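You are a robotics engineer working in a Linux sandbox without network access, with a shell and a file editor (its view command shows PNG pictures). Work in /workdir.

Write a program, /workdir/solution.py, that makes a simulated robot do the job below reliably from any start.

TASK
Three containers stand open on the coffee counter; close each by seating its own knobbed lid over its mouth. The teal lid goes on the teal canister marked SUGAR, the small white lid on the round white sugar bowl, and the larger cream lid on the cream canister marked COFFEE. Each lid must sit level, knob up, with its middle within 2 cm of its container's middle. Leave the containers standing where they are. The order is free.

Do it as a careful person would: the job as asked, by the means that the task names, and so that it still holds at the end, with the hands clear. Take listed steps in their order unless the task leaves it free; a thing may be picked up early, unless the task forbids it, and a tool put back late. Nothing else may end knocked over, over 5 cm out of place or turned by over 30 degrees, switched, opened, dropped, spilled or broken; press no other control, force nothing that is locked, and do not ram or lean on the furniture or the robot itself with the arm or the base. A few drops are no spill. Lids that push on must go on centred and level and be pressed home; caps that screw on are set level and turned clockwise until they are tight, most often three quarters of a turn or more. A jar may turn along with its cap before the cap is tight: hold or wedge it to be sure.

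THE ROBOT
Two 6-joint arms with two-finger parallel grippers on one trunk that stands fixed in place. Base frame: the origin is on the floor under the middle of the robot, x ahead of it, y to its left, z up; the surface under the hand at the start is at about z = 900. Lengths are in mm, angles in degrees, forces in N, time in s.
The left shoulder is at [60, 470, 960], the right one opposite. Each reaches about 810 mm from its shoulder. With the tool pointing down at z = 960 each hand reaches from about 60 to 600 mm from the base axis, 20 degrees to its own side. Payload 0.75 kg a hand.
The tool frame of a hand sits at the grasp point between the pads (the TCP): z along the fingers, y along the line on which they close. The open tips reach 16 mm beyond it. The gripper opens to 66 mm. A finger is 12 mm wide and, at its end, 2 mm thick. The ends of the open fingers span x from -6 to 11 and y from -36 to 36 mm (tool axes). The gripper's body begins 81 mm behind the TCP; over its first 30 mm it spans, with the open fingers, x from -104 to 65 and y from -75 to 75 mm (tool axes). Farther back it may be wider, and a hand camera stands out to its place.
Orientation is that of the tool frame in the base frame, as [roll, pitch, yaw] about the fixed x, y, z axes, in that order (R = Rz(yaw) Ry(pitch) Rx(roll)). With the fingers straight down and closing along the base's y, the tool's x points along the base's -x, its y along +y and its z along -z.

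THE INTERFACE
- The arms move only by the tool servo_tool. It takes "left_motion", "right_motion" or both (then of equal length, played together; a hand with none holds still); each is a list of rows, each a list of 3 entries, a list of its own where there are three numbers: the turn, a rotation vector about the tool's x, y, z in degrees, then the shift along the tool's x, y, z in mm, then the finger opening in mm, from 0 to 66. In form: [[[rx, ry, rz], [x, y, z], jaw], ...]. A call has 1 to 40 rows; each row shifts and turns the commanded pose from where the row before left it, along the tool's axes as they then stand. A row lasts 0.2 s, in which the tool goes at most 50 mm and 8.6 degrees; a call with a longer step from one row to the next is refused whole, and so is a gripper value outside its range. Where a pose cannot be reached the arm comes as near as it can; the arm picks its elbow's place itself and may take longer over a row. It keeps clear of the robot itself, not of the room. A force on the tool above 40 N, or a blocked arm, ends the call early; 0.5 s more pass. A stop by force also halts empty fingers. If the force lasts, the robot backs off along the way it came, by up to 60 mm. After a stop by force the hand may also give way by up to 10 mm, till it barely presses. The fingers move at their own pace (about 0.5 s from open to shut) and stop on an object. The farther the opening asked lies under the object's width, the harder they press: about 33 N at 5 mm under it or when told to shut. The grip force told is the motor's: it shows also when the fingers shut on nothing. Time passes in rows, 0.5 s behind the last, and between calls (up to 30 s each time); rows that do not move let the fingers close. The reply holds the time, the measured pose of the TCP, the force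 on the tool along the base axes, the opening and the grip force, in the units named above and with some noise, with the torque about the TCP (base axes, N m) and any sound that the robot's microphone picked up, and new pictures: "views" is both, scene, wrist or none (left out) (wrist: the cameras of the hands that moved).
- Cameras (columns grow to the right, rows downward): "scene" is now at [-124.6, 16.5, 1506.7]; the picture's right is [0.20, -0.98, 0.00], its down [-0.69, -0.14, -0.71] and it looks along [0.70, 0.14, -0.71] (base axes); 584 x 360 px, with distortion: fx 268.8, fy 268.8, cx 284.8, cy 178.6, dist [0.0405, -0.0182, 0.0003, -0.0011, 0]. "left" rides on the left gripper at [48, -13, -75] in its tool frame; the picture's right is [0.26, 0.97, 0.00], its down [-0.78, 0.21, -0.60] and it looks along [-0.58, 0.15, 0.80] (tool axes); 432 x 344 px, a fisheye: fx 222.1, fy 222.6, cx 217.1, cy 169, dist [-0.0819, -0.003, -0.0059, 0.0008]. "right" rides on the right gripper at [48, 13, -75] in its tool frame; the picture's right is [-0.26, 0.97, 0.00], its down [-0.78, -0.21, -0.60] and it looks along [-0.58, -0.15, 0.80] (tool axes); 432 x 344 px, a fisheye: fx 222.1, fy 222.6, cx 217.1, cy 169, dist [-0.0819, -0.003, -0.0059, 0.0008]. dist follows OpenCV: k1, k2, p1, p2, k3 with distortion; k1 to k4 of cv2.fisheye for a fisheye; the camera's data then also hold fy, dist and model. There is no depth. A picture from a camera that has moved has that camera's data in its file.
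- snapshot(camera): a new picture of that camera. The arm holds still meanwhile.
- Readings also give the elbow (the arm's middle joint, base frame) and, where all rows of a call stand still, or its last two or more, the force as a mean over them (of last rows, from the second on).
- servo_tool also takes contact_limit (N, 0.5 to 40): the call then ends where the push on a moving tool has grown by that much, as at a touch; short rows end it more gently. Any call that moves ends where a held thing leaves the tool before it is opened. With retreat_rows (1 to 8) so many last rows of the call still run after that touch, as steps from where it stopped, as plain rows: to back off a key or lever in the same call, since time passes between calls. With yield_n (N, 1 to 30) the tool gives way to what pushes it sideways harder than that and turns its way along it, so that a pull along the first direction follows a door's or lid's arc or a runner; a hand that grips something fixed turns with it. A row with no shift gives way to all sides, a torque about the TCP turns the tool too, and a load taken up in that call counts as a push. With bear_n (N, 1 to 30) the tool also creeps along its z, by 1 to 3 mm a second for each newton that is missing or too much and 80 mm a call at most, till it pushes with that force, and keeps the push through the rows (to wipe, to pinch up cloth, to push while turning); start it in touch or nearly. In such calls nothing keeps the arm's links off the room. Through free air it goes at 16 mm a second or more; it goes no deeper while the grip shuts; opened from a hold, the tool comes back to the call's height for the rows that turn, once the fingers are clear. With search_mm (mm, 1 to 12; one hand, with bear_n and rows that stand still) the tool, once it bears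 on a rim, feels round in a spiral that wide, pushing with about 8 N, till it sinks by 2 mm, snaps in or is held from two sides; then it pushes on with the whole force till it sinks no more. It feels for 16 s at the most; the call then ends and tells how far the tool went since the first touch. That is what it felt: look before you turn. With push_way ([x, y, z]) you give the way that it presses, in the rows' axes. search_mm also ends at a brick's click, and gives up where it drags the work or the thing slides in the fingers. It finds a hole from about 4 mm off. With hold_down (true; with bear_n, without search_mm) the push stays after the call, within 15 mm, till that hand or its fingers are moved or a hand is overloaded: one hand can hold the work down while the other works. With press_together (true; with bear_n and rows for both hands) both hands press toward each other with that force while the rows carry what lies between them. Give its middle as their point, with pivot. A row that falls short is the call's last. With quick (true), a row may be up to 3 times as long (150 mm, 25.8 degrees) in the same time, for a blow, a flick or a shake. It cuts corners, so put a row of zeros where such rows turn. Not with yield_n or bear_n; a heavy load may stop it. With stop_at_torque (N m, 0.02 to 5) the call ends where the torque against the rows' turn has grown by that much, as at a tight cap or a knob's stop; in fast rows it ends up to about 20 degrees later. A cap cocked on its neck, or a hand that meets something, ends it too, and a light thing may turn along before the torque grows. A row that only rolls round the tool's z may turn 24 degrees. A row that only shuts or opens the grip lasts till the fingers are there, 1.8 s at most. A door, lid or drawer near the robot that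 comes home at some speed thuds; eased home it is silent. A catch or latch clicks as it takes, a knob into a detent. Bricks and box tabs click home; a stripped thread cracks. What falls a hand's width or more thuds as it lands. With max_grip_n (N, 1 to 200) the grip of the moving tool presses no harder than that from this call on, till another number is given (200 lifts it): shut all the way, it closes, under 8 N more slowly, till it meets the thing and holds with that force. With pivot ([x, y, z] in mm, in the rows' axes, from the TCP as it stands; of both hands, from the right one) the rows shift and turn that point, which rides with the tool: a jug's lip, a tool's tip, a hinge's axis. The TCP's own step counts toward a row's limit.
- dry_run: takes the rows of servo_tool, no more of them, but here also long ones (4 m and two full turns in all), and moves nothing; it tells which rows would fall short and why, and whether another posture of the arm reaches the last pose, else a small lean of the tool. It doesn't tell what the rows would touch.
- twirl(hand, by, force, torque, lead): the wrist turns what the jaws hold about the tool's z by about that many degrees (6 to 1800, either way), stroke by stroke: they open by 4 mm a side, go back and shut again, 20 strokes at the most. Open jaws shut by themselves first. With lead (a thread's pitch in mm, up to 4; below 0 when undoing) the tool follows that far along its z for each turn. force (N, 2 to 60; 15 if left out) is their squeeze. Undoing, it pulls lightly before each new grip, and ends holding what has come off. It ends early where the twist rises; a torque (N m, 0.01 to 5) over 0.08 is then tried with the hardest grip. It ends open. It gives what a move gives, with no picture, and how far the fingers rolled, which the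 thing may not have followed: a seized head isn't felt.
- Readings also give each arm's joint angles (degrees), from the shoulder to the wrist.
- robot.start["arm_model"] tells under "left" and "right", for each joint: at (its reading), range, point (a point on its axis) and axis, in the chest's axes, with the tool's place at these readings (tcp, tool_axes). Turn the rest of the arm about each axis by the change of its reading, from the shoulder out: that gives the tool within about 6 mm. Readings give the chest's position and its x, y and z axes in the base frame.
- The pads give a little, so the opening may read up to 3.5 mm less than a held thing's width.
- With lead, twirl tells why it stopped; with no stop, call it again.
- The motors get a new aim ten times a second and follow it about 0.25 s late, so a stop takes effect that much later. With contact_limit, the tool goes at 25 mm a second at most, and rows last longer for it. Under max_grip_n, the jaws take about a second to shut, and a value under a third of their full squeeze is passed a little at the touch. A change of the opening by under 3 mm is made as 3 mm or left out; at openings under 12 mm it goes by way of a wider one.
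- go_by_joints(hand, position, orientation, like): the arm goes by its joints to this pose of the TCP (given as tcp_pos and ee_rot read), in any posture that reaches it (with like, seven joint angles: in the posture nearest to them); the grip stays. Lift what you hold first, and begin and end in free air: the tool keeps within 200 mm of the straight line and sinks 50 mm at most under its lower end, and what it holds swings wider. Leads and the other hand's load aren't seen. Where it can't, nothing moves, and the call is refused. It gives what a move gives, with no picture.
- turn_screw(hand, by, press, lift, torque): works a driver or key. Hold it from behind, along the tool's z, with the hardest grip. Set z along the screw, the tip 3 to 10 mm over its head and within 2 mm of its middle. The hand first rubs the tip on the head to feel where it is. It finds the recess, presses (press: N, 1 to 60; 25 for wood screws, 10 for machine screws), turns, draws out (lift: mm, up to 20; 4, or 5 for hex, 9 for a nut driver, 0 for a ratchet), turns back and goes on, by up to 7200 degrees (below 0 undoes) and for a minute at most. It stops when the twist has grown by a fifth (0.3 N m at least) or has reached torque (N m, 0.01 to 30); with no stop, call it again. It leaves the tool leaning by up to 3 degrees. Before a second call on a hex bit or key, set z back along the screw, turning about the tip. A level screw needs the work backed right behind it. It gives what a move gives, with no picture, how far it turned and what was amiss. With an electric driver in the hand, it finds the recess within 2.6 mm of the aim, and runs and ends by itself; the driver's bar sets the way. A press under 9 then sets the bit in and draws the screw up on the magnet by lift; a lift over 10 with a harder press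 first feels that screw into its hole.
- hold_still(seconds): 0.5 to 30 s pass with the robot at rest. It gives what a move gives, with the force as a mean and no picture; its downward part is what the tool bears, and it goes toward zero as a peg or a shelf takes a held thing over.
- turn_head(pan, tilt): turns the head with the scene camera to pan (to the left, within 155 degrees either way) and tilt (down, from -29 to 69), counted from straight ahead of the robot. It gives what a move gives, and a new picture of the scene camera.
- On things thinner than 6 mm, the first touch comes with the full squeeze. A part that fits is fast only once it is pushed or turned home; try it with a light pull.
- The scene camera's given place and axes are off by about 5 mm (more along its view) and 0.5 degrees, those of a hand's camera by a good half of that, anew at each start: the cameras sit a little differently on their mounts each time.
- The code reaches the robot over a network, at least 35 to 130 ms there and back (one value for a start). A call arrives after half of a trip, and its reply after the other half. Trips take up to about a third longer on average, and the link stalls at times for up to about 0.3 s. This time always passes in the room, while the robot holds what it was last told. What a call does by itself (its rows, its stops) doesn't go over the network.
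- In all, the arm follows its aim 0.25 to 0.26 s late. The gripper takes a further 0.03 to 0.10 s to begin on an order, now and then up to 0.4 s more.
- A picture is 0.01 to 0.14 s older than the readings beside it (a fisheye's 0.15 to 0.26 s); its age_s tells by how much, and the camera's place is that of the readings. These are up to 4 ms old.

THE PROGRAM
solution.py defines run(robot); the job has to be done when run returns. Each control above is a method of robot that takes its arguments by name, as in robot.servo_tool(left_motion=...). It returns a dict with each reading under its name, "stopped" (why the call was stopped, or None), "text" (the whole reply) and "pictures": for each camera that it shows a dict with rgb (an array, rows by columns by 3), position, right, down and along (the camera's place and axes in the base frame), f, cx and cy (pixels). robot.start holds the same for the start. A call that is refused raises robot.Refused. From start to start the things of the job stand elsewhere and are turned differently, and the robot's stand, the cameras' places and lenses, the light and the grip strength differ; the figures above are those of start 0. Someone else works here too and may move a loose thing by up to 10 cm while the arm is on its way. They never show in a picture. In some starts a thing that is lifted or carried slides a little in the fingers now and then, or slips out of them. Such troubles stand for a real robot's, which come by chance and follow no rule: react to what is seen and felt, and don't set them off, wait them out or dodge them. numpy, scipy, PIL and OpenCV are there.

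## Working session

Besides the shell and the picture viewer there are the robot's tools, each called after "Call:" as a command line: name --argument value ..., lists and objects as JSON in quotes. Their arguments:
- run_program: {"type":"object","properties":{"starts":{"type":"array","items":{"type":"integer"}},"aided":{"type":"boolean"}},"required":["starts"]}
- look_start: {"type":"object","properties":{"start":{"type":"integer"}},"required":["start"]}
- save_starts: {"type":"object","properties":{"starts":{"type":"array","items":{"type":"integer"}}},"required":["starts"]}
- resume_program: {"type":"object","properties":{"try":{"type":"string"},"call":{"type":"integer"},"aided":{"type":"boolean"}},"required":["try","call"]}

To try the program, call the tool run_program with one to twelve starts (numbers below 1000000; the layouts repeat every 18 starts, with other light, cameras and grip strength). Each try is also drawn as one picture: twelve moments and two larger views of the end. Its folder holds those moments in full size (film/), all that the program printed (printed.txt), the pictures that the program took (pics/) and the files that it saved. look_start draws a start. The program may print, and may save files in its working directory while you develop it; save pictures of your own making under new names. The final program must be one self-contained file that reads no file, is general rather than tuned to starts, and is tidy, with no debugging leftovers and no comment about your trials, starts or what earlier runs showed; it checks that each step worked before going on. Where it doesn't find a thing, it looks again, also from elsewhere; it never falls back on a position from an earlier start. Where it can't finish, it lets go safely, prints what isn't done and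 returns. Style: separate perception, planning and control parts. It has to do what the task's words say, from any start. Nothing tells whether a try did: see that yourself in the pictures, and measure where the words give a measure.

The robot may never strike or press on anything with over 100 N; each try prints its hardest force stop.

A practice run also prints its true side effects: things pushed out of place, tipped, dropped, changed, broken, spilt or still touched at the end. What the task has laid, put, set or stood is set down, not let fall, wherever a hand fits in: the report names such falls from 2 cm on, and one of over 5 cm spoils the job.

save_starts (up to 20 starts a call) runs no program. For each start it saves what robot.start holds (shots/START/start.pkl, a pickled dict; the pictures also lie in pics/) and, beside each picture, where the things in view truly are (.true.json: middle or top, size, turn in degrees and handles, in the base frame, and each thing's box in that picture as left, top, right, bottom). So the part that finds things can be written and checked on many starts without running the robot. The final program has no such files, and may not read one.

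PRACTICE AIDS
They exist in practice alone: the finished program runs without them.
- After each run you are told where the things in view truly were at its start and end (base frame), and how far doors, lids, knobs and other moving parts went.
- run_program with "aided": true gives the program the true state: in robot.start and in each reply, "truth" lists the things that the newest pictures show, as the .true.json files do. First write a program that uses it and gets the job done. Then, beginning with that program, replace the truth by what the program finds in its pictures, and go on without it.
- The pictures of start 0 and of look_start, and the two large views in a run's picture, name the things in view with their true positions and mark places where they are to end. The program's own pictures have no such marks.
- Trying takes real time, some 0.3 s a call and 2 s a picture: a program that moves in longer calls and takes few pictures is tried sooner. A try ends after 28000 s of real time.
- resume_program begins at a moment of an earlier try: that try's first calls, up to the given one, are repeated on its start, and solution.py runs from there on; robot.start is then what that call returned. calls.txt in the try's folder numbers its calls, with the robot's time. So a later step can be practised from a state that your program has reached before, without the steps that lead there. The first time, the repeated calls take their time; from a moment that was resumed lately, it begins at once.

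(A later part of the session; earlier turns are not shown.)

```bash
cd /workdir/dev; ls; cat build.sh; wc -l p?.py; cat p1.py
```

```text
build.sh
calib.py
cam.py
cl.py
dr.py
dr2.py
ds.py
dv.py
e1.py
e2.py
e_v3.py
e_v3b.py
e_v3c.py
e_v3d.py
ed.py
exlib.py
f1.py
f10.py
f2.py
f3.py
f4.py
f5.py
f6.py
f7.py
f8.py
f9.py
fe.py
final_v1.py
final_v2.py
hs.py
inj.py
inj2.py
inj3.py
inj4.py
inj5.py
inj6.py
k1.py
k2.py
k3.py
k4.py
kin.py
main.py
mo.png
mo.py
mo1.png
o1.py
o2.py
o3.py
off.py
p1.py
p2.py
p3.py
p4.py
pl.py
probe.py
pz.py
rec.py
rp.py
s.sh
show.py
sn.py
sn2.py
t1.py
t10.py
t11.py
t12.py
t13.py
t14.py
t15.py
t16.py
t2.py
t3.py
t4.py
t5.py
t6.py
t7.py
t8.py
t9.py
tools_list.py
tr.py
tx.py
v.sh
v2_p1.txt
v2_p2.txt
v2_p3.txt
v2_p4.txt
vis.py
w.sh
x1.py
x2.py
cd /workdir/dev; cat p1.py p2.py p3.py p4.py > main.py; if [ "$1" = final ]; then cp main.py ../solution.py; else cat main.py rec.py $1 > ../solution.py; fi
  226 p1.py
  354 p2.py
  328 p3.py
  522 p4.py
    8 pl.py
   12 pz.py
 1450 total
"""Closes two canisters and a sugar bowl, each with its own knobbed lid.

The head camera finds the things. As the hands' readings are off by more than a lid's play, the
empty hand first measures the mouth from the very pose in which it will set the lid on. It then
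takes the lid by the knob, measures it in the fingers with the same camera, seats it and checks it.

Lengths are in mm. Poses are (position, rotation matrix) in the base frame.
"""
import itertools
import re
from contextlib import suppress
from dataclasses import dataclass, field, replace
from functools import cache

import cv2
import numpy as np
from scipy.spatial.transform import Rotation

UP = np.array([0.0, 0.0, 1.0])
HANDS = ("left", "right")
COUNTER = 900.0
WORK_AREA = ((160, 760), (-540, 540))


class Trouble(Exception):
    """A step did not work out as planned."""


def unit(v):
    return v / (np.linalg.norm(v, axis=-1, keepdims=True) + 1e-12)


def turn(rotvec):
    return Rotation.from_rotvec(rotvec).as_matrix()


def rotvec_of(matrix):
    return Rotation.from_matrix(matrix).as_rotvec()


def angle_between(a, b):
    return float(np.degrees(np.arctan2(np.linalg.norm(np.cross(a, b)), np.dot(a, b))))


def swing(a, b):
    """The smallest rotation that takes direction a to direction b."""
    return turn(unit(np.cross(a, b)) * np.radians(angle_between(a, b)))


def level_distance(a, b):
    return np.linalg.norm((a - b)[..., :2], axis=-1)


# ----------------------------------------------------------------------------------------------
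# The things
# ----------------------------------------------------------------------------------------------

@dataclass(frozen=True)
class Shape:
    """A body of revolution. All entries are (radius, height above the foot)."""
    parts: tuple        # profiles, from the bottom up
    skin: tuple         # a circle that shows the thing's own colour
    spot: tuple         # a circle on its knob or in its mouth
    lip: tuple = None   # the inner edge of an open mouth

    @property
    def radius(self):
        return max(r for r, _ in self.parts[0])

    @property
    def height(self):
        return self.parts[-1][-1][1]

    @property
    def tall(self):
        return self.height > self.radius


CANISTER = Shape(parts=(((47.5, 0), (48.4, 1.5), (48, 90)),), skin=(48, 70), spot=(20, 90), lip=(47.6, 90.2))
BOWL = Shape(parts=(((28, 0), (35.5, 12), (42, 22), (44.5, 31), (44.2, 39), (41.4, 49), (37.5, 59), (39, 63.5),
                     (37.6, 65)),), skin=(43, 44), spot=(20, 65), lip=(35.6, 64.3))
CANISTER_LID = Shape(parts=(((50.5, 0), (50.5, 16.1), (47.1, 19.8), (30, 23.2), (5, 25.5)),
                            ((6.6, 34), (10, 36.3), (10.7, 38.6), (9.8, 42.4), (7.6, 43.9))),
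                     skin=(32, 23), spot=(4, 41))
BOWL_LID = Shape(parts=(((38.6, 6.5), (39, 8.2), (38.3, 9.9), (25, 14.9), (6, 19.5)),
                        ((6.2, 25), (8.9, 28), (9.5, 31.3), (8.8, 34), (5.1, 36))),
                 skin=(26, 14), spot=(4, 33))
JUG = Shape(parts=(((42, 0), (44, 6), (34, 110)),), skin=(40, 50), spot=(15, 110), lip=(33.5, 110.2))
JUG_WITH_HANDLE = replace(JUG, parts=(((82, 0), (82, 97)), ((48, 97), (48, 110))))

# Colours are ranges of (lightness, redness, yellowness), relative to the counter.
TEAL = ((-1.1, -1.2, -1.0), (-0.15, -0.35, -0.2))
CREAM = ((-0.3, -0.06, -0.09), (0.25, 0.06, 0.1))
WHITE = ((-0.15, -0.14, -0.45), (0.35, 0.02, -0.08))
WOOD = ((-0.7, 0.15, 0.2), (0.0, 0.5, 0.75))
STEEL = ((-1.2, -0.15, -0.35), (0.0, 0.15, 0.2))
DARK_MOUTH = ((-1.6, -0.35, -0.6), (-0.6, 0.06, 0.0))
PALE_MOUTH = ((-0.75, -0.15, -0.45), (-0.25, 0.02, -0.1))


@dataclass(frozen=True)
class Kind:
    name: str
    shape: Shape
    skin: tuple
    spot: tuple


@dataclass(frozen=True)
class Pair:
    """A container and its lid."""
    container: Kind
    lid: Kind
    sink: float     # how far the foot of the seated lid lies below the rim
    knob: float     # height of the knob's widest part above the lid's foot
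    grip: tuple     # where the knob belongs in the tool frame
    snaps: bool     # whether the lid goes over the rim and is pressed home, or just lies in the mouth

    @property
    def seat(self):
        return self.container.shape.height - self.sink

    @property
    def closed(self):
        """The container with the lid on, as one thing."""
        lid, container = self.lid.shape, self.container.shape
        *parts, (skin, spot) = (tuple((r, z + self.seat) for r, z in part)
                                for part in (*lid.parts, (lid.skin, lid.spot)))
        return replace(self.lid, name=self.container.name, shape=Shape((*container.parts, *parts), skin, spot))


PAIRS = (
    Pair(Kind("sugar bowl", BOWL, WHITE, PALE_MOUTH), Kind("white lid", BOWL_LID, WHITE, WHITE),
         sink=6.0, knob=31.3, grip=(3.5, 0, 9.0), snaps=False),
    Pair(Kind("COFFEE canister", CANISTER, CREAM, DARK_MOUTH), Kind("cream lid", CANISTER_LID, CREAM, WOOD),
         sink=13.7, knob=39.0, grip=(3.5, 0, 8.5), snaps=True),
    Pair(Kind("SUGAR canister", CANISTER, TEAL, DARK_MOUTH), Kind("teal lid", CANISTER_LID, TEAL, WOOD),
         sink=13.7, knob=39.0, grip=(3.5, 0, 8.5), snaps=True),
)
MILK_JUG = Kind("milk jug", JUG, STEEL, STEEL)


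@dataclass
class Body:
    """A shape at a place. Support is the share of its outline that a picture bore out."""
    shape: Shape
    foot: np.ndarray
    axis: np.ndarray = field(default_factory=UP.copy)
    support: float = 0.0

    def at(self, height):
        return self.foot + height * self.axis

    @property
    def top(self):
        return self.at(self.shape.height)

    @property
    def tilt(self):
        return angle_between(self.axis, UP)

    @property
    def lowest(self):
        return self.foot[2] - self.shape.radius * np.hypot(*self.axis[:2])

    def moved(self, shift, rotation=np.eye(3), pivot=np.zeros(3)):
        return replace(self, foot=pivot + rotation @ (self.foot - pivot) + shift, axis=rotation @ self.axis)

    def hides(self, points, eye, grow=-0.6):
        """Which points the body, thickened by grow, covers from the eye."""
        rays = eye - points
        steps = np.minimum(np.geomspace(1.0, 260.0, 50)[:, None], np.linalg.norm(rays, axis=1))
        probe = points + unit(rays) * steps[..., None] - self.foot
        z = probe @ self.axis
        r = np.sqrt(np.maximum((probe * probe).sum(-1) - z * z, 0))
        hidden = np.zeros(len(points), bool)
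        for part in self.shape.parts:
            radii, heights = np.array(part).T
            within = (z > heights[0] - grow) & (z < heights[-1] + grow)
            hidden |= (within & (r < np.interp(z, heights, radii) + grow)).any(0)
        return hidden

    def outline(self, eye, spacing):
        """Points and tangents along the edges that the body shows to the eye."""
        height = (eye - self.foot) @ self.axis
        toward = eye - self.at(height)
        reach = np.linalg.norm(toward) + 1e-6
        curves = [half_silhouette(part, reach, height) for part in self.shape.parts]
        if self.shape.lip:
            curves.append([((*self.shape.lip, 0), (*self.shape.lip, np.radians(72)))])
        points, tangents = map(np.vstack, zip(*(mirrored_samples(curve, spacing) for curve in curves)))
        frame = np.array([toward / reach, np.cross(self.axis, toward / reach), self.axis])
        points = points @ frame + self.foot
        shown = ~self.hides(points, eye)
        return points[shown], unit(tangents @ frame)[shown]


def half_silhouette(profile, reach, height):
    """One side of a profile's silhouette, as pieces between (radius, height, azimuth from the eye)."""
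    r, z = np.array(profile, float).T
    cosine = (r[:-1] - np.diff(r) / np.diff(z) * (z[:-1] - height)) / reach
    limb = np.r_[np.pi * (height < z[0]), np.arccos(np.clip(cosine, -1, 1)), np.pi * (height > z[-1])]
    pieces = []
    for i in range(len(r)):
        pieces.append(((r[i], z[i], limb[i]), (r[i], z[i], limb[i + 1])))
        if i + 1 < len(r) and abs(cosine[i]) < 1:
            pieces.append(((r[i], z[i], limb[i + 1]), (r[i + 1], z[i + 1], limb[i + 1])))
    return pieces


def mirrored_samples(pieces, spacing):
    """Evenly spaced points and tangents along such pieces and along their mirror image."""
    first, last = np.array(pieces, float).transpose(1, 0, 2)
    change = last - first
    length = np.sqrt(change[:, 0] ** 2 + change[:, 1] ** 2 + (first[:, 0] * change[:, 2]) ** 2) + 1e-9
    ends = np.cumsum(length)
    count = max(5, int(ends[-1] / spacing))
    along = (np.arange(count) + 0.5) / count * ends[-1]
    k = np.searchsorted(ends, along)
    r, z, phi = (last[k] - change[k] * ((ends[k] - along) / length[k])[:, None]).T
    dr, dz, dphi = change[k].T
    c, s = np.cos(phi), np.sin(phi)
    points, tangents = np.c_[r * c, r * s, z], np.c_[dr * c - r * s * dphi, dr * s + r * c * dphi, dz]
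    return np.vstack([points, points * [1, -1, 1]]), np.vstack([tangents, tangents * [1, -1, 1]])
```

```bash
cd /workdir/dev; cat p2.py
```

```text
# ----------------------------------------------------------------------------------------------
# Perception
# ----------------------------------------------------------------------------------------------

# Convex pieces round one finger, in the tool frame with y counted from its pad.
FINGER = (((13, -1, 18), (13, 6, 18), (-4, -1, 18), (-12, -1, -60), (24, 24, -28), (0, 40, -80)),
          ((22, 20, -26), (22, 44, -26), (0, 60, -80), (-12, 20, -60)))
# The outline of a finger's end as the hand's camera sees it, counted in the same way.
FINGER_END = ((-9.2, 0, -25), (-1.4, 0, 16), (9.6, -0.9, 16), (14.8, 12.9, -12))
OPPONENT = np.float32([[1 / 3, 1.5, 0.75], [1 / 3, -1.5, 0.75], [1 / 3, 0, -1.5]])
# Close up, the hand shades what it looks at and little counter is in view, so colours range more widely.
CLOSE_UP_LEEWAY = ((-0.9, -0.08, -0.15), (0.12, 0.06, 0.2))
FISHEYE_FIELD = 0.94    # radius of the usable picture, in focal lengths
SURE = 0.5              # support from which a fit is believed


def sample(image, pixels, method=cv2.INTER_LINEAR):
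    if pixels.size == 0:
        return np.zeros(pixels.shape[:-1] + image.shape[2:])
    grid = np.clip(pixels, -1e3, 1e4).astype(np.float32).reshape(-1, pixels.shape[-2], 2)
    return cv2.remap(image, grid, None, method).reshape(pixels.shape[:-1] + image.shape[2:])


def doubled(directions):
    """Directions with their angle doubled, so that opposite ones become equal."""
    x, y = directions[..., 0], directions[..., 1]
    return np.stack([x * x - y * y, 2 * x * y], -1)


def counter_grid(step):
    (x0, x1), (y0, y1) = WORK_AREA
    x, y = np.meshgrid(np.arange(x0, x1, step), np.arange(y0, y1, step), indexing="ij")
    return np.dstack([x, y, np.full(x.shape, COUNTER)])


class View:
    """A picture with its camera."""

    def __init__(self, picture):
        self.eye = np.array(picture["position"], float)
        self.axes = Rotation.from_matrix([picture["right"], picture["down"], picture["along"]]).as_matrix()
        self.focal = np.array([picture["f"], picture.get("fy", picture["f"])])
        self.centre = np.array([picture["cx"], picture["cy"]])
        self.dist = np.r_[picture.get("dist", []), np.zeros(5)]
        self.fisheye = picture.get("model") == "fisheye"

        self.rgb = np.asarray(picture["rgb"], np.float32) + 25
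        self.colour = np.log(self.rgb) @ OPPONENT
        smooth = cv2.GaussianBlur(self.colour, (0, 0), 0.9)
        gx, gy = cv2.Scharr(smooth, -1, 1, 0) / 32, cv2.Scharr(smooth, -1, 0, 1) / 32
        xx, yy, xy = (gx * gx).sum(-1), (gy * gy).sum(-1), (gx * gy).sum(-1)
        contrast = (xx + yy + cv2.GaussianBlur(xx + yy, (0, 0), 2.0)) / 2
        self.edges = np.dstack([xx - yy, 2 * xy]) / (contrast + 0.015 ** 2)[..., None]

        self.clear = np.zeros(self.rgb.shape[:2], np.uint8)
        self.clear[3:-3, 3:-3] = 1
        if self.fisheye:
            rows, columns = np.indices(self.rgb.shape[:2])
            self.clear[np.hypot(columns - self.centre[0], rows - self.centre[1]) > FISHEYE_FIELD * self.focal[0]] = 0
        self.counter_colour = self.measure_counter()

    def measure_counter(self):
        pixels = self.project(counter_grid(10.0)).reshape(-1, 2)
        colours = sample(self.colour, pixels[self.shows(pixels)])
        if len(colours) < 20:
            colours = self.colour[self.clear > 0]
        return np.median(colours[colours[:, 0] >= np.percentile(colours[:, 0], 60)], axis=0)

    def project(self, points):
        x, y, z = np.moveaxis((points - self.eye) @ self.axes.T, -1, 0)
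        k = self.dist
        if self.fisheye:
            r = np.hypot(x, y) + 1e-9
            t = np.arctan2(r, z)
            t2 = np.minimum(t * t, 2.0)
            gain = t * (1 + t2 * (k[0] + t2 * (k[1] + t2 * (k[2] + t2 * k[3])))) / r
            u, v = x * gain, y * gain
        else:
            x, y = x / np.maximum(z, 1.0), y / np.maximum(z, 1.0)
            r2 = np.minimum(x * x + y * y, 3.0)
            gain = 1 + r2 * (k[0] + r2 * (k[1] + r2 * k[4]))
            u = x * gain + 2 * k[2] * x * y + k[3] * (r2 + 2 * x * x)
            v = y * gain + 2 * k[3] * x * y + k[2] * (r2 + 2 * y * y)
        return np.stack([u, v], -1) * self.focal + self.centre

    def shows(self, pixels):
        return sample(self.clear, pixels, cv2.INTER_NEAREST) > 0

    def pixel_size(self, point):
        return np.linalg.norm(point - self.eye) / self.focal[0]

    def mask_fingers(self, pose, gap):
        between = np.linspace(0, 1, 6)[:, None]
        for side, piece in itertools.product((1, -1), FINGER):
            corners = (np.array(piece) + [0, gap / 2, 0]) * [1, side, 1] @ pose[1].T + pose[0]
            for a, b, c in itertools.combinations(corners, 3):
                border = np.vstack([a + between * (b - a), b + between * (c - b), c + between * (a - c)])
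                cv2.fillPoly(self.clear, [np.round(self.project(border)).astype(np.int32)], 0)

    def mask_hull(self, points):
        cv2.fillConvexPoly(self.clear, cv2.convexHull(np.round(self.project(points)).astype(np.int32)), 0)

    def normals(self, points, tangents):
        along = unit(self.project(points + 0.1 * tangents) - self.project(points))
        return np.c_[-along[:, 1], along[:, 0]]

    def trace(self, body, others=(), step=3.0):
        """The visible outline of a body: its points, their pixels and their normals in the picture."""
        points, tangents = body.outline(self.eye, step * self.pixel_size(body.top))
        pixels = self.project(points)
        shown = self.shows(pixels)
        for other in others:
            shown &= ~other.hides(points, self.eye, 1.5 * self.pixel_size(other.top))
        if shown.mean() < 0.35:
            shown[:] = False
        return points[shown], pixels[shown], self.normals(points, tangents)[shown]

    def edge_offsets(self, pixels, normals, span):
        """Where edges cross each normal, and how clear they are, from 0 to 1."""
        offsets = np.arange(-span - 1.5, span + 1.51, 0.5)
        along = np.c_[normals[:, 1], -normals[:, 0]][:, None]
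        across = pixels[:, None] + offsets[:, None] * normals[:, None]
        profile = sum(sample(self.rgb, across + t * along, cv2.INTER_CUBIC) for t in (-1.5, -0.5, 0.5, 1.5))
        profile = profile / (profile.mean(1, keepdims=True) + 1) @ OPPONENT
        change = (profile[:, 4:] + profile[:, 3:-1] - profile[:, 1:-3] - profile[:, :-4]) / 3
        slope = np.linalg.norm(change, axis=-1)
        before, here, after = slope[:, :-2], slope[:, 1:-1], slope[:, 2:]
        shift = 0.25 * (before - after) / np.minimum(before - 2 * here + after, -1e-9)
        strongest = cv2.dilate(here, np.ones((1, 11), np.uint8)) + 1e-9
        strength = ((here >= before) & (here > after)) * here ** 2 / (here ** 2 + 0.012 ** 2) * here / strongest
        bloom = 1.2 * change[:, 1:-1, 0]    # blur lets the bright side of an edge spread over the dark one
        return offsets[3:-3] + np.clip(shift, -0.5, 0.5) + bloom, strength

    def colour_misfit(self, kind, body, shifts=np.zeros(3)):
        """How far the colours at the body, or at shifted copies of it, lie outside those of the kind."""
        toward = unit(np.cross(body.axis, np.cross(self.eye - body.foot, body.axis)))
        misfit = 0.0
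        for (radius, height), arc, (low, high) in ((kind.shape.skin, 0.7, kind.skin),
                                                   (kind.shape.spot, 2.8, kind.spot)):
            angles = np.linspace(-arc, arc, 9)[:, None]
            circle = body.at(height) + radius * (np.cos(angles) * toward + np.sin(angles) * np.cross(body.axis, toward))
            pixels = self.project(circle + shifts[..., None, :])
            seen = sample(self.colour, pixels) - self.counter_colour
            seen = np.median(np.where(self.shows(pixels)[..., None], seen, np.add(low, high) / 2), axis=-2)
            low, high = np.array([low, high]) + np.array(CLOSE_UP_LEEWAY) * self.fisheye
            misfit = misfit + np.abs(seen - np.clip(seen, low, high)) @ [0.6, 1, 0.8]
        return misfit


def finger_shift(view, pose, gap):
    """How far, in the tool frame, the dark fingers appear from where the camera's data put them."""
    corners, counts = np.array(FINGER_END) + [0, gap / 2, 0], (14, 6, 12)
    points = np.vstack([np.linspace(a, b, 2 * n + 1)[1::2] for a, b, n in zip(corners, corners[1:], counts)])
    tangents = np.repeat(unit(np.diff(corners, axis=0)), counts, axis=0)
    points = np.vstack([points, points * [1, -1, 1]]) @ pose[1].T + pose[0]
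    outward = view.normals(points, np.vstack([-tangents, tangents * [1, -1, 1]]) @ pose[1].T)
    lightness, shift = np.sqrt(view.rgb.mean(-1)), np.zeros(3)
    for step, reach in ((2.0, 4.0), (0.7, 2.0), (0.2, 1.2)):
        shifts = shift + step * np.array(list(itertools.product(range(-5, 6), repeat=3)))
        pixels = view.project(points + (shifts @ pose[1].T)[:, None])
        contrast = sample(lightness, pixels + reach * outward) - sample(lightness, pixels - reach * outward)
        shift = shifts[np.tanh(contrast / 4).mean(1).argmax()]
    return shift


def refine(view, body, prior, spread, lean, others=(), widths=(3, 2, 1.5, 1, 0.8, 0.8)):
    """Pulls a body's outline onto the nearest edges. Spread and lean (degrees) tie it to the prior."""
    first = unit(np.cross(prior.axis, [0.0, 1.0, 0.1]))
    hinges = np.array([first, np.cross(prior.axis, first)])
    stiffness = np.diag(np.r_[np.ones(3) / spread, np.ones(2) / np.radians(lean)] ** 2)
    for width in widths:
        points, pixels, normals = view.trace(body, others)
        if len(points) < 12:
            return replace(body, support=0.0)
        pull = np.stack([((view.project(points + 0.1 * e) - pixels) * normals).sum(1) * 10 for e in np.eye(3)], 1)
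        jacobian = np.c_[pull, np.cross(points - body.foot, pull) @ hinges.T]
        offsets, strength = view.edge_offsets(pixels, normals, np.ceil(2 * width + 2))
        drift = np.r_[body.foot - prior.foot, hinges @ np.cross(prior.axis, body.axis)]
        step = np.zeros(5)
        for _ in range(4):
            liking = strength * np.exp(-0.5 * ((offsets - (jacobian @ step)[:, None]) / width) ** 2)
            chosen = offsets[np.arange(len(points)), liking.argmax(1)]
            weighted = jacobian.T * liking.max(1) / width ** 2
            step = np.linalg.solve(weighted @ jacobian + stiffness, weighted @ chosen - stiffness @ drift)
        body = Body(body.shape, body.foot + step[:3], turn(step[3:] @ hinges) @ body.axis, liking.max(1).mean())
    return body


def judged(view, kind, body):
    """The fit, with its support cut down where the colours are not those of the kind."""
    return replace(body, support=body.support - 2 * float(view.colour_misfit(kind, body)))


def best_of(fits):
    best = max(fits, key=lambda body: body.support, default=None)
    return best if best and best.support >= SURE else None


def likely_shifts(view, body, window, count):
    """Shifts within the window that lay the body's outline on edges."""
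    points, _, normals = view.trace(body, step=6.0)
    if len(points) < 10:
        return []
    size = view.pixel_size(points.mean(0))
    sight = unit(points.mean(0) - view.eye)
    right = unit(np.cross(view.axes[1], sight))
    lateral, deep = (step * np.arange(-(window // step), window // step + 1)
                     for step in (max(2.5 * size, window / 20), 14 * size * size + 2))
    grid = np.stack(np.meshgrid(lateral, lateral, deep), -1).reshape(-1, 3)
    shifts = grid @ np.array([right, np.cross(sight, right), sight])
    edges = cv2.GaussianBlur(view.edges * view.clear[..., None], (0, 0), 1.2)
    scores = np.concatenate([(sample(edges, view.project(points + chunk[:, None])) * doubled(normals)).sum((1, 2))
                             for chunk in np.array_split(shifts, len(shifts) // 2000 + 1)])
    found = []
    for _ in range(count):
        best = np.argmax(scores)
        found.append(shifts[best])
        scores[np.linalg.norm((grid - grid[best]) * [1, 1, 0.3], axis=1) < 6 * size] = -np.inf
    return found


def fits_near(view, guess, window, lean):
    """Ways to lay the body on the picture's edges, within window mm and about lean degrees of the guess."""
    starts = [guess]
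    for tilt in np.arange(7, lean + 1, 7):
        for azimuth in np.linspace(0, 2 * np.pi, 6, endpoint=False) + tilt:
            hinge = unit(np.cross(guess.axis, [np.cos(azimuth), np.sin(azimuth), 0]))
            starts.append(guess.moved(0, turn(np.radians(tilt) * hinge), guess.top))
    return [refine(view, guess, guess, window, lean)] + [
        refine(view, start.moved(shift), start, window, lean)
        for start in starts for shift in likely_shifts(view, start, window, 5 if start is guess else 2)]


def locate(view, kind, guess, window, lean):
    """The thing of this kind near the guess, or None. A wide search may meet other things, so it asks for more."""
    fits = fits_near(view, guess, window, lean)
    if window > 20:
        fits = [judged(view, kind, fit) for fit in fits if fit.support > 0.62]
    return best_of(fits)


def sweep(view, kind, count=4):
    """The likeliest places of an upright thing anywhere on the counter."""
    grid = counter_grid(4.0)
    scores = np.zeros(grid.shape[:2], np.float32)
    edges = view.edges * view.clear[..., None]
    for i, j in itertools.product(range(0, grid.shape[0], 25), range(0, grid.shape[1], 25)):
        tile = grid[i:i + 25, j:j + 25]
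        body = Body(kind.shape, tile.mean((0, 1)))
        points, tangents = body.outline(view.eye, 8.0)
        met = sample(edges, view.project(points + (tile - body.foot)[:, :, None]))
        score = np.maximum((met * doubled(view.normals(points, tangents))).sum(-1), -0.3).mean(-1)
        promising = score > 0.1
        if promising.any():
            score[promising] -= view.colour_misfit(kind, body, tile[promising] - body.foot)
        scores[i:i + 25, j:j + 25] = score
    peaks = np.argwhere((scores == cv2.dilate(scores, np.ones((7, 7), np.uint8))) & (scores > 0.1))
    return [Body(kind.shape, grid[i, j]) for i, j in sorted(peaks, key=lambda p: -scores[tuple(p)])[:count]]


def fit_standing(view, guess, others=()):
    """Fits a thing that stands upright on the counter close to the guess."""
    body = refine(view, guess, guess, 10.0, 0.2, others, widths=(1.5, 1, 0.8))
    sight = body.foot - view.eye
    return replace(body, foot=body.foot + sight * (COUNTER - body.foot[2]) / sight[2], axis=UP)


def overlap(a, b):
    return level_distance(a.foot, b.foot) < a.shape.radius + b.shape.radius - 18


def find_standing(view, kinds, known=()):
    """Finds things of these kinds on the counter beside the known bodies, the clearest first and one per name."""
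    guesses = [(kind, guess) for kind in kinds for guess in sweep(view, kind)]
    found = {}
    while True:
        others = [*known, *found.values()]
        fits = [(kind, judged(view, kind, fit_standing(view, guess, others))) for kind, guess in guesses
                if kind.name not in found and not any(overlap(guess, other) for other in others)]
        kind, body = max(fits, key=lambda fit: fit[1].support, default=(None, None))
        if body is None or body.support < SURE:
            return found
        found[kind.name] = body


def leaning_on(body, shape):
    """The ways in which a lid can stand on its edge against the body, knob outward."""
    for tilt, azimuth in itertools.product(np.radians([35, 55]), np.radians(np.arange(0, 360, 12))):
        out = np.array([np.cos(azimuth), np.sin(azimuth), 0])
        foot = body.foot + (body.shape.radius - 5) * out + shape.radius * (np.cos(tilt) * out + np.sin(tilt) * UP)
        yield Body(shape, foot, np.cos(tilt) * UP + np.sin(tilt) * out)


def half_seen(view, kind, others):
    """Matches on the counter, even poor or leaning ones, beside the things that are clearly seen."""
    fits = [fit_standing(view, guess, others) for guess in sweep(view, kind, 8)
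            if not any(overlap(guess, other) for other in others if other.support > 0.7)]
    if not kind.shape.tall:
        fits += [refine(view, guess, guess, 6.0, 8.0, others, widths=(2, 1.5, 1, 0.8))
                 for other in others if other.shape.tall for guess in leaning_on(other, kind.shape)]
    distinct = []
    for fit in sorted((judged(view, kind, fit) for fit in fits), key=lambda fit: -fit.support):
        if fit.support > 0.3 and all(level_distance(fit.foot, better.foot) > 30 for better in distinct):
            distinct.append(fit)
    return distinct


def lies_on(lid, body):
    return level_distance(lid.foot, body.foot) < body.shape.radius and lid.foot[2] > body.foot[2] + 30


def can_rest(thing, bodies):
    """Whether a thing could stay where it seems to be: on a mouth that bears it, or else free on the counter."""
    for body in bodies:
        if body.shape.tall and level_distance(thing.foot, body.foot) < body.shape.radius:
            return lies_on(thing, body) and not (body.shape.lip and body.shape.lip[0] > thing.shape.radius)
    return abs(thing.lowest - COUNTER) < 35


def has_moved(view, body, others):
    """Whether a thing that was seen on the counter is now seen to have left its place."""
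    if body.support < SURE or len(view.trace(body, others)[0]) < 16:
        return False
    fit = fit_standing(view, body, others)
    return fit.support < 0.3 or level_distance(fit.foot, body.foot) > 6


def rim_under(view, pair, rim, lid):
    """Where the rim lies now, as far as the container shows under the hovering lid."""
    shape = pair.container.shape
    guess = Body(shape, rim.at(-shape.height), rim.axis)
    seen = refine(view, guess, guess, np.array([5, 5, 0.1]), 0.1, [lid], widths=(6, 4, 3, 2, 1.5, 1, 0.8))
    if seen.support < 0.6:
        return rim
    above = (lid.foot - rim.foot) @ rim.axis
    return rim.moved((seen.top - rim.foot + above * rim.axis) * [1, 1, 0])


def gap_under(pair, lid, rim):
    """How far the highest point of the lid's edge stands above its seat."""
    slant = lid.shape.radius * np.linalg.norm(np.cross(lid.axis, rim.axis))
    return (lid.foot - rim.foot) @ rim.axis + pair.sink + slant


def bare_spots(view, radius):
    """Places where the picture shows nothing but counter within the radius."""
    grid = counter_grid(4.0)
    pixels = view.project(grid)
    plain = np.all(np.abs(sample(view.colour, pixels) - view.counter_colour) < (0.45, 0.08, 0.16), axis=-1)
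    plain &= view.shows(pixels) & (np.linalg.norm(sample(view.edges, pixels), axis=-1) < 0.9)
    room = 4.0 * cv2.distanceTransform(np.pad(plain, 1).astype(np.uint8), cv2.DIST_L2, 5)[1:-1, 1:-1]
    return grid[::5, ::5][room[::5, ::5] > radius]
```

```bash
cd /workdir/dev; cat p3.py
```

```text
# ----------------------------------------------------------------------------------------------
# Planning
# ----------------------------------------------------------------------------------------------

OPEN, NARROW = 66.0, 36.0       # finger openings: the usual one, and one for tight places
STAND_OFF = 85.0                # how far back along the fingers an approach begins
TRAVEL_HEIGHT = COUNTER + 185   # the empty hand crosses the counter no lower than this
HOVER = 24.0                    # height of a carried lid above what it passes
SAG = 8.0                       # allowance for the hand lying lower than planned
CAMERA = (48.0, 0.0, -75.0)     # about where a hand's camera sits in the tool frame
GAZE = (-0.25, 0.0, 0.97)       # and the direction in which it has the freest view


def box_points(xs, ys, zs):
    return np.array(list(itertools.product(*(np.linspace(a, b, int(abs(b - a) / 15) + 2) for a, b in (xs, ys, zs)))))


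@cache
def gripper_points(opening):
    """Points on the gripper, in the tool frame: fingers, camera, body and wrist."""
    tips, knuckles = opening / 2 + 3, opening / 2 + 39
    return np.vstack([box_points(*box) for box in (
        ((-6, 11), (-tips, tips), (-10, 16)), ((-15, 20), (-knuckles, knuckles), (-81, -28)),
        ((33, 65), (-28, 28), (-90, -62)), ((-104, 65), (-40, 40), (-111, -81)),
        ((-40, 40), (-95, 95), (-135, -81)), ((-40, 40), (-40, 40), (-230, -135)))])


class Chain:
    """The kinematics of one arm."""

    def __init__(self, start, hand):
        model = start["arm_model"][hand]
        origin, frame = np.array(start["chest position"]), np.array(start["chest axes"])
        self.live = [i for i, (low, high) in enumerate(model["range"]) if high > low]
        self.home = np.radians(model["at"])[self.live]
        self.limits = np.radians(model["range"])[self.live]
        self.points = np.array(model["point"])[self.live] @ frame + origin
        self.axes = unit(np.array(model["axis"])[self.live] @ frame)
        self.tcp = np.array(model["tcp"]) @ frame + origin
        self.tool = Rotation.from_matrix((np.array(model["tool_axes"]) @ frame).T).as_matrix()
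        self.shoulder = self.points[1]

    def bearing(self, point):
        return np.degrees(np.arctan2(point[1] - self.shoulder[1], point[0] - self.shoulder[0]))

    def forward(self, joints):
        """The tool's pose and the Jacobian of pose_error."""
        rotation, shift, points, axes = np.eye(3), np.zeros(3), [], []
        for point, axis, spin in zip(self.points, self.axes, turn(self.axes * (joints - self.home)[:, None])):
            points.append(rotation @ point + shift)
            axes.append(rotation @ axis)
            rotation = rotation @ spin
            shift = points[-1] - rotation @ point
        tcp, axes = rotation @ self.tcp + shift, np.array(axes)
        return (tcp, rotation @ self.tool), np.c_[np.cross(axes, tcp - points), 200 * axes].T

    def inverse(self, pose, joints):
        """Joint angles for the pose, continued from the given ones, or None."""
        for _ in range(16):
            reached, jacobian = self.forward(joints)
            error = pose_error(pose, reached)
            if np.linalg.norm(error) < 0.02:
                return joints
            step = joint_step(jacobian, error)
            joints = joints + step * min(1, 0.5 / np.abs(step).max())
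        return None

    def strain(self, joints):
        """0 for an easy posture, rising near a stretched elbow or a straight wrist; inf if unusable."""
        if joints is None or np.any(joints < self.limits[:, 0] + 0.06) or np.any(joints > self.limits[:, 1] - 0.06):
            return np.inf
        elbow, wrist = np.degrees(joints[[2, 4]])
        if elbow < 28 or wrist < 12:
            return np.inf
        return max(0, 58 - elbow) / 10 + max(0, 50 - elbow) / 4 + max(0, 24 - wrist) / 8

    def path_strain(self, poses, joints):
        worst = 0.0
        for pose in poses:
            joints = self.inverse(pose, joints)
            worst = max(worst, self.strain(joints))
            if worst == np.inf:
                break
        return worst

    def slack(self, pose):
        """Between these bounds a joint's command can lie off its angle without friction letting it move."""
        load = level_distance(backed(pose, 130)[0], self.shoulder) / 600
        return np.radians([[-0.06, -2.7 * load, -0.65, 0, -0.15, 0], [0.06, 0.2 - 0.6 * load, -0.1, 0, -0.1, 0]])

    def commands(self, poses, aim, joints):
        """Commands, going on from the aim, that lead the soft joints along the poses."""
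        joints = self.reach(poses[0], joints)
        first = lead = self.reach(aim, joints) - joints
        path, leads = [joints], []
        for pose in poses[1:]:
            path.append(self.reach(pose, path[-1]))
            way, (low, high) = path[-1] - path[-2], self.slack(pose)
            moving = np.abs(way) > 0.08 * np.abs(way[:3]).max()
            lead = np.where(moving, np.where(way > 0, high, low), np.clip(lead, low, high))
            leads.append(lead)
        run_up = np.linspace(first, leads[0], 2 + int(np.abs(leads[0] - first).max() / 0.02))[1:]
        padded = np.array([leads[0], *leads, lead, lead])
        leads = np.vstack([run_up, (padded[:-2] + padded[1:-1] + padded[2:]) / 3])
        path = path[:1] * len(run_up) + path[1:] + path[-1:]
        return [self.forward(joints + lead)[0] for joints, lead in zip(path, leads)]

    def fine_commands(self, start, end, aim, joints, trend):
        """Commands for a small, slow move. Joints that go on as they last went (trend) need no more lead."""
        joints = self.reach(start, joints)
        jacobian, error = self.forward(joints)[1], pose_error(end, start)
        way, lead = joint_step(jacobian, error), self.reach(aim, joints) - joints
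        if -0.01 < way[1] < 0:    # rather than turn the sticky shoulder back a little, let the wrist make up for it
            weights = np.repeat([1, 0.15], 3)
            way = joint_step(weights[:, None] * jacobian * [1, 0, 1, 1, 1, 1], weights * error)
        low, high = self.slack(end)
        starting = (np.abs(way) * np.linalg.norm(jacobian, axis=0) > 0.8) & (np.sign(way) * trend < 0.0025)
        lead = np.where(starting, np.where(way > 0, np.maximum(lead, high), np.minimum(lead, low)), lead)
        first, last = self.forward(joints + lead)[0], self.forward(joints + lead + way)[0]
        return between(aim, first, 12.0) + between(first, last, 2.5) + [last]

    def reach(self, pose, joints):
        joints = self.inverse(pose, joints)
        if joints is None:
            raise Trouble("the way leads out of reach")
        return joints

    def facing(self, point):
        """An ordinary posture with the arm turned to the point."""
        waist = self.home[0] + self.axes[0][2] * np.radians(self.bearing(point) - self.bearing(self.points[4]))
        return np.array([waist, 0.2, 1.3, 0.0, 1.0, 0.0])


def pose_error(wanted, actual):
    return np.r_[wanted[0] - actual[0], 200 * rotvec_of(wanted[1] @ actual[1].T)]


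def joint_step(jacobian, error):
    return np.linalg.solve(jacobian.T @ jacobian + 4 * np.eye(6), jacobian.T @ error)


def tool_axes(heading, tilt):
    """Fingers that point down, tilted toward the heading, and close level."""
    return Rotation.from_euler("yz", [180 - tilt, heading], degrees=True).as_matrix()


def lifted(pose, by):
    return pose[0] + by * UP, pose[1]


def backed(pose, by):
    return pose[0] - by * pose[1][:, 2], pose[1]


def no_lower(pose, height):
    return lifted(pose, max(0.0, height - pose[0][2]))


def holding(pair, lid, axes):
    """The pose of a hand with these axes that holds the lid by its knob."""
    return lid.at(pair.knob) - axes @ pair.grip, axes


def lid_on_rim(pair, container):
    return Body(pair.lid.shape, container.top, container.axis)


def placing(held, goal, axes):
    """The pose, with about these axes, that puts the held lid (given in the tool frame) at the goal."""
    level = swing(axes @ held.axis, goal.axis) @ axes
    return goal.foot - level @ held.foot, level


def part_way(start, end, share):
    return start[0] + share * (end[0] - start[0]), turn(share * rotvec_of(end[1] @ start[1].T)) @ start[1]


def between(start, end, step):
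    """Poses from start to end, at most step mm and 6.5 degrees apart, easing in and out."""
    twist = np.degrees(np.linalg.norm(rotvec_of(end[1] @ start[1].T)))
    count = int(1.5 * max(np.linalg.norm(end[0] - start[0]) / step, twist / 6.5)) + 1
    shares = np.arange(1, count + 1) / count
    return [part_way(start, end, share) for share in shares ** 2 * (3 - 2 * shares)]


def through(poses, step):
    return [pose for start, end in zip(poses, poses[1:]) for pose in between(start, end, step)]


def clearance(pose, bodies, opening=OPEN):
    """The least distance between the gripper and the bodies; none if it reaches down to the counter."""
    points = gripper_points(opening) @ pose[1].T + pose[0] - SAG * UP
    least = np.inf if points[:, 2].min() > COUNTER else 0.0
    for body in bodies:
        for part in body.shape.parts:
            top = body.at(part[-1][1])
            aside = level_distance(points, top) - max(r for r, _ in part)
            least = min(least, np.maximum(aside, points[:, 2] - top[2]).min())
    return least


def best_axes(chain, pair, lid, tilt, rises, bodies, opening=OPEN):
    """The cost and axes of the best heading for holding the lid there, and that much higher or lower."""
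    best = (np.inf, None)
    for swerve in (0, 15, -15, 30, -30, 45, -45, 65, -65):
        cost = (swerve / 35) ** 2
        if cost >= best[0]:
            break
        pose = holding(pair, lid, swing(UP, lid.axis) @ tool_axes(chain.bearing(lid.foot) + swerve, tilt))
        poses = [backed(pose, STAND_OFF), backed(pose, STAND_OFF / 2)] + [lifted(pose, rise) for rise in rises]
        room = min(clearance(p, bodies, opening) for p in poses)
        if room > 3:
            cost += max(0, 25 - room) / 6
            cost += chain.path_strain([no_lower(poses[0], TRAVEL_HEIGHT)] + poses, chain.facing(lid.foot))
            if cost < best[0]:
                best = (cost, pose[1])
    return best


@dataclass
class Transfer:
    """Which hand moves a lid, and how it is turned at both ends."""
    hand: str
    pick: np.ndarray
    place: np.ndarray
    cost: float


def beside(lid, bodies):
    """The bodies other than one that the lid lies on."""
    return [body for body in bodies if not lies_on(lid, body)]


def plan_transfer(chains, pair, lid, goal, bodies):
    """The easiest way to take the lid to the goal and sink it in there."""
    best = Transfer("", None, None, np.inf)
    for tilt, hand in itertools.product((30, 36, 24, 42, 18, 48, 54, 10, 60, 66), HANDS):
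        cost = ((tilt - 30) / 16) ** 2
        if cost < best.cost:
            place_cost, place = best_axes(chains[hand], pair, goal, tilt, (HOVER, -pair.sink), beside(goal, bodies))
            if cost + place_cost < best.cost:
                rises = (0, goal.foot[2] + HOVER - lid.foot[2])
                pick_cost, pick = best_axes(chains[hand], pair, lid, tilt, rises, beside(lid, bodies))
                if cost + place_cost + pick_cost < best.cost:
                    best = Transfer(hand, pick, place, cost + place_cost + pick_cost)
    if not best.hand:
        raise Trouble(f"no hand can take the {pair.lid.name} to its place")
    return best


def plan_grip(chains, pair, lid, bodies):
    """The easiest hand and axes for just taking up a lid, with narrow fingers."""
    options = [(*best_axes(chains[hand], pair, lid, tilt, (0, HOVER, 3 * HOVER), bodies, NARROW), hand, tilt)
               for hand in HANDS for tilt in range(-20, 56, 5)]
    cost, axes, hand, _ = min(options, key=lambda option: option[0] + abs(option[3] - 20) / 20)
    if cost == np.inf:
        raise Trouble(f"no hand can take up the {pair.lid.name}")
    return hand, axes


def plan_look(chains, thing, bodies):
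    """The hand and the pose, well above all that stands about, from which its camera sees the thing best."""
    options = []
    for hand, tilt, swerve in itertools.product(HANDS, (-10, 5, 20, 35), (0, 30, -30)):
        axes = tool_axes(chains[hand].bearing(thing.foot) + swerve, tilt)
        gaze = axes @ GAZE
        eye = thing.top + 205 * gaze / gaze[2]
        pose, points = (eye - axes @ CAMERA, axes), thing.outline(eye, 10.0)[0]
        if clearance(pose, bodies) > 20:
            cost = chains[hand].path_strain([no_lower(pose, TRAVEL_HEIGHT), pose], chains[hand].facing(thing.foot))
            cost += 10 * sum(body.hides(points, eye).mean() for body in beside(thing, bodies))
            options.append((cost + abs(angle_between(-gaze, thing.axis) - 35) / 30 + abs(swerve) / 60, hand, pose))
    cost, hand, pose = min(options, key=lambda option: option[0], default=(np.inf, None, None))
    if cost == np.inf:
        raise Trouble("no hand can look there")
    return hand, pose


def plan_travel(start, end):
    """Waypoints that take the empty hand up and back, across and down to the end."""
    low = TRAVEL_HEIGHT - start[0][2]
    clear = [lifted(start, 15), no_lower(backed(start, min(low, 60)), TRAVEL_HEIGHT)] if low > 25 else []
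    return clear + [no_lower(end, TRAVEL_HEIGHT), end]


def passing_cost(poses, held, bodies):
    """How much the held lid (given in the tool frame) hangs over the bodies; inf if it would graze one."""
    feet = np.array([position + axes @ held.foot for position, axes in poses])
    cost = 0.0
    for body, part in ((body, part) for body in bodies for part in body.shape.parts):
        over = max(r for r, _ in part) + held.shape.radius + 15 - level_distance(feet, body.foot)
        if np.any(feet[over > 0, 2] < body.at(part[-1][1])[2] + HOVER - 8):
            return np.inf
        cost += max(0.0, over.max())
    return cost


def plan_carry(chain, joints, start, end, held, bodies):
    """Waypoints that take the held lid up, round or over the bodies, and to the end."""
    start = (start[0], swing(start[1] @ held.axis, end[1] @ held.axis) @ start[1])
    floor = max(start[0][2], end[0][2])
    across = unit(np.cross(UP, end[0] - start[0]))
    routes = []
    for detour, rise, short in itertools.product((0, 40, -40, 90, -90, 150, -150), range(0, 151, 15), (0, 0.25)):
        middle = part_way(start, end, 0.5)
        corners = [(middle[0] + detour * across, middle[1])] if detour else []
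        route = [no_lower(pose, floor + rise) for pose in (start, *corners, part_way(start, end, 1 - short))] + [end]
        poses = through(route, 25.0)
        routes.append((abs(detour) / 4 + rise + 20 * short + passing_cost(poses, held, bodies), route, poses))
    room = min(10, clearance(start, bodies, NARROW), clearance(end, bodies, NARROW)) - 2
    for cost, route, poses in sorted(routes, key=lambda entry: entry[0]):
        if cost < np.inf and min(clearance(pose, bodies, NARROW) for pose in poses) > room:
            if chain.path_strain(route[:1] + poses, joints) < np.inf:
                return route
    raise Trouble("there is no free way to carry the lid")


def plan_rest(chain, pair, tilt, spots, bodies):
    """The first of the spots where the hand can set the lid down, and the hand's axes there."""
    for spot in spots:
        lid = Body(pair.lid.shape, spot)
        if all(level_distance(spot, body.foot) > lid.shape.radius + body.shape.radius + 12 for body in bodies):
            cost, axes = best_axes(chain, pair, lid, tilt, (0, 110), bodies)
            if cost < 4:
                return lid, axes
    raise Trouble("there is no free spot for the lid")
```

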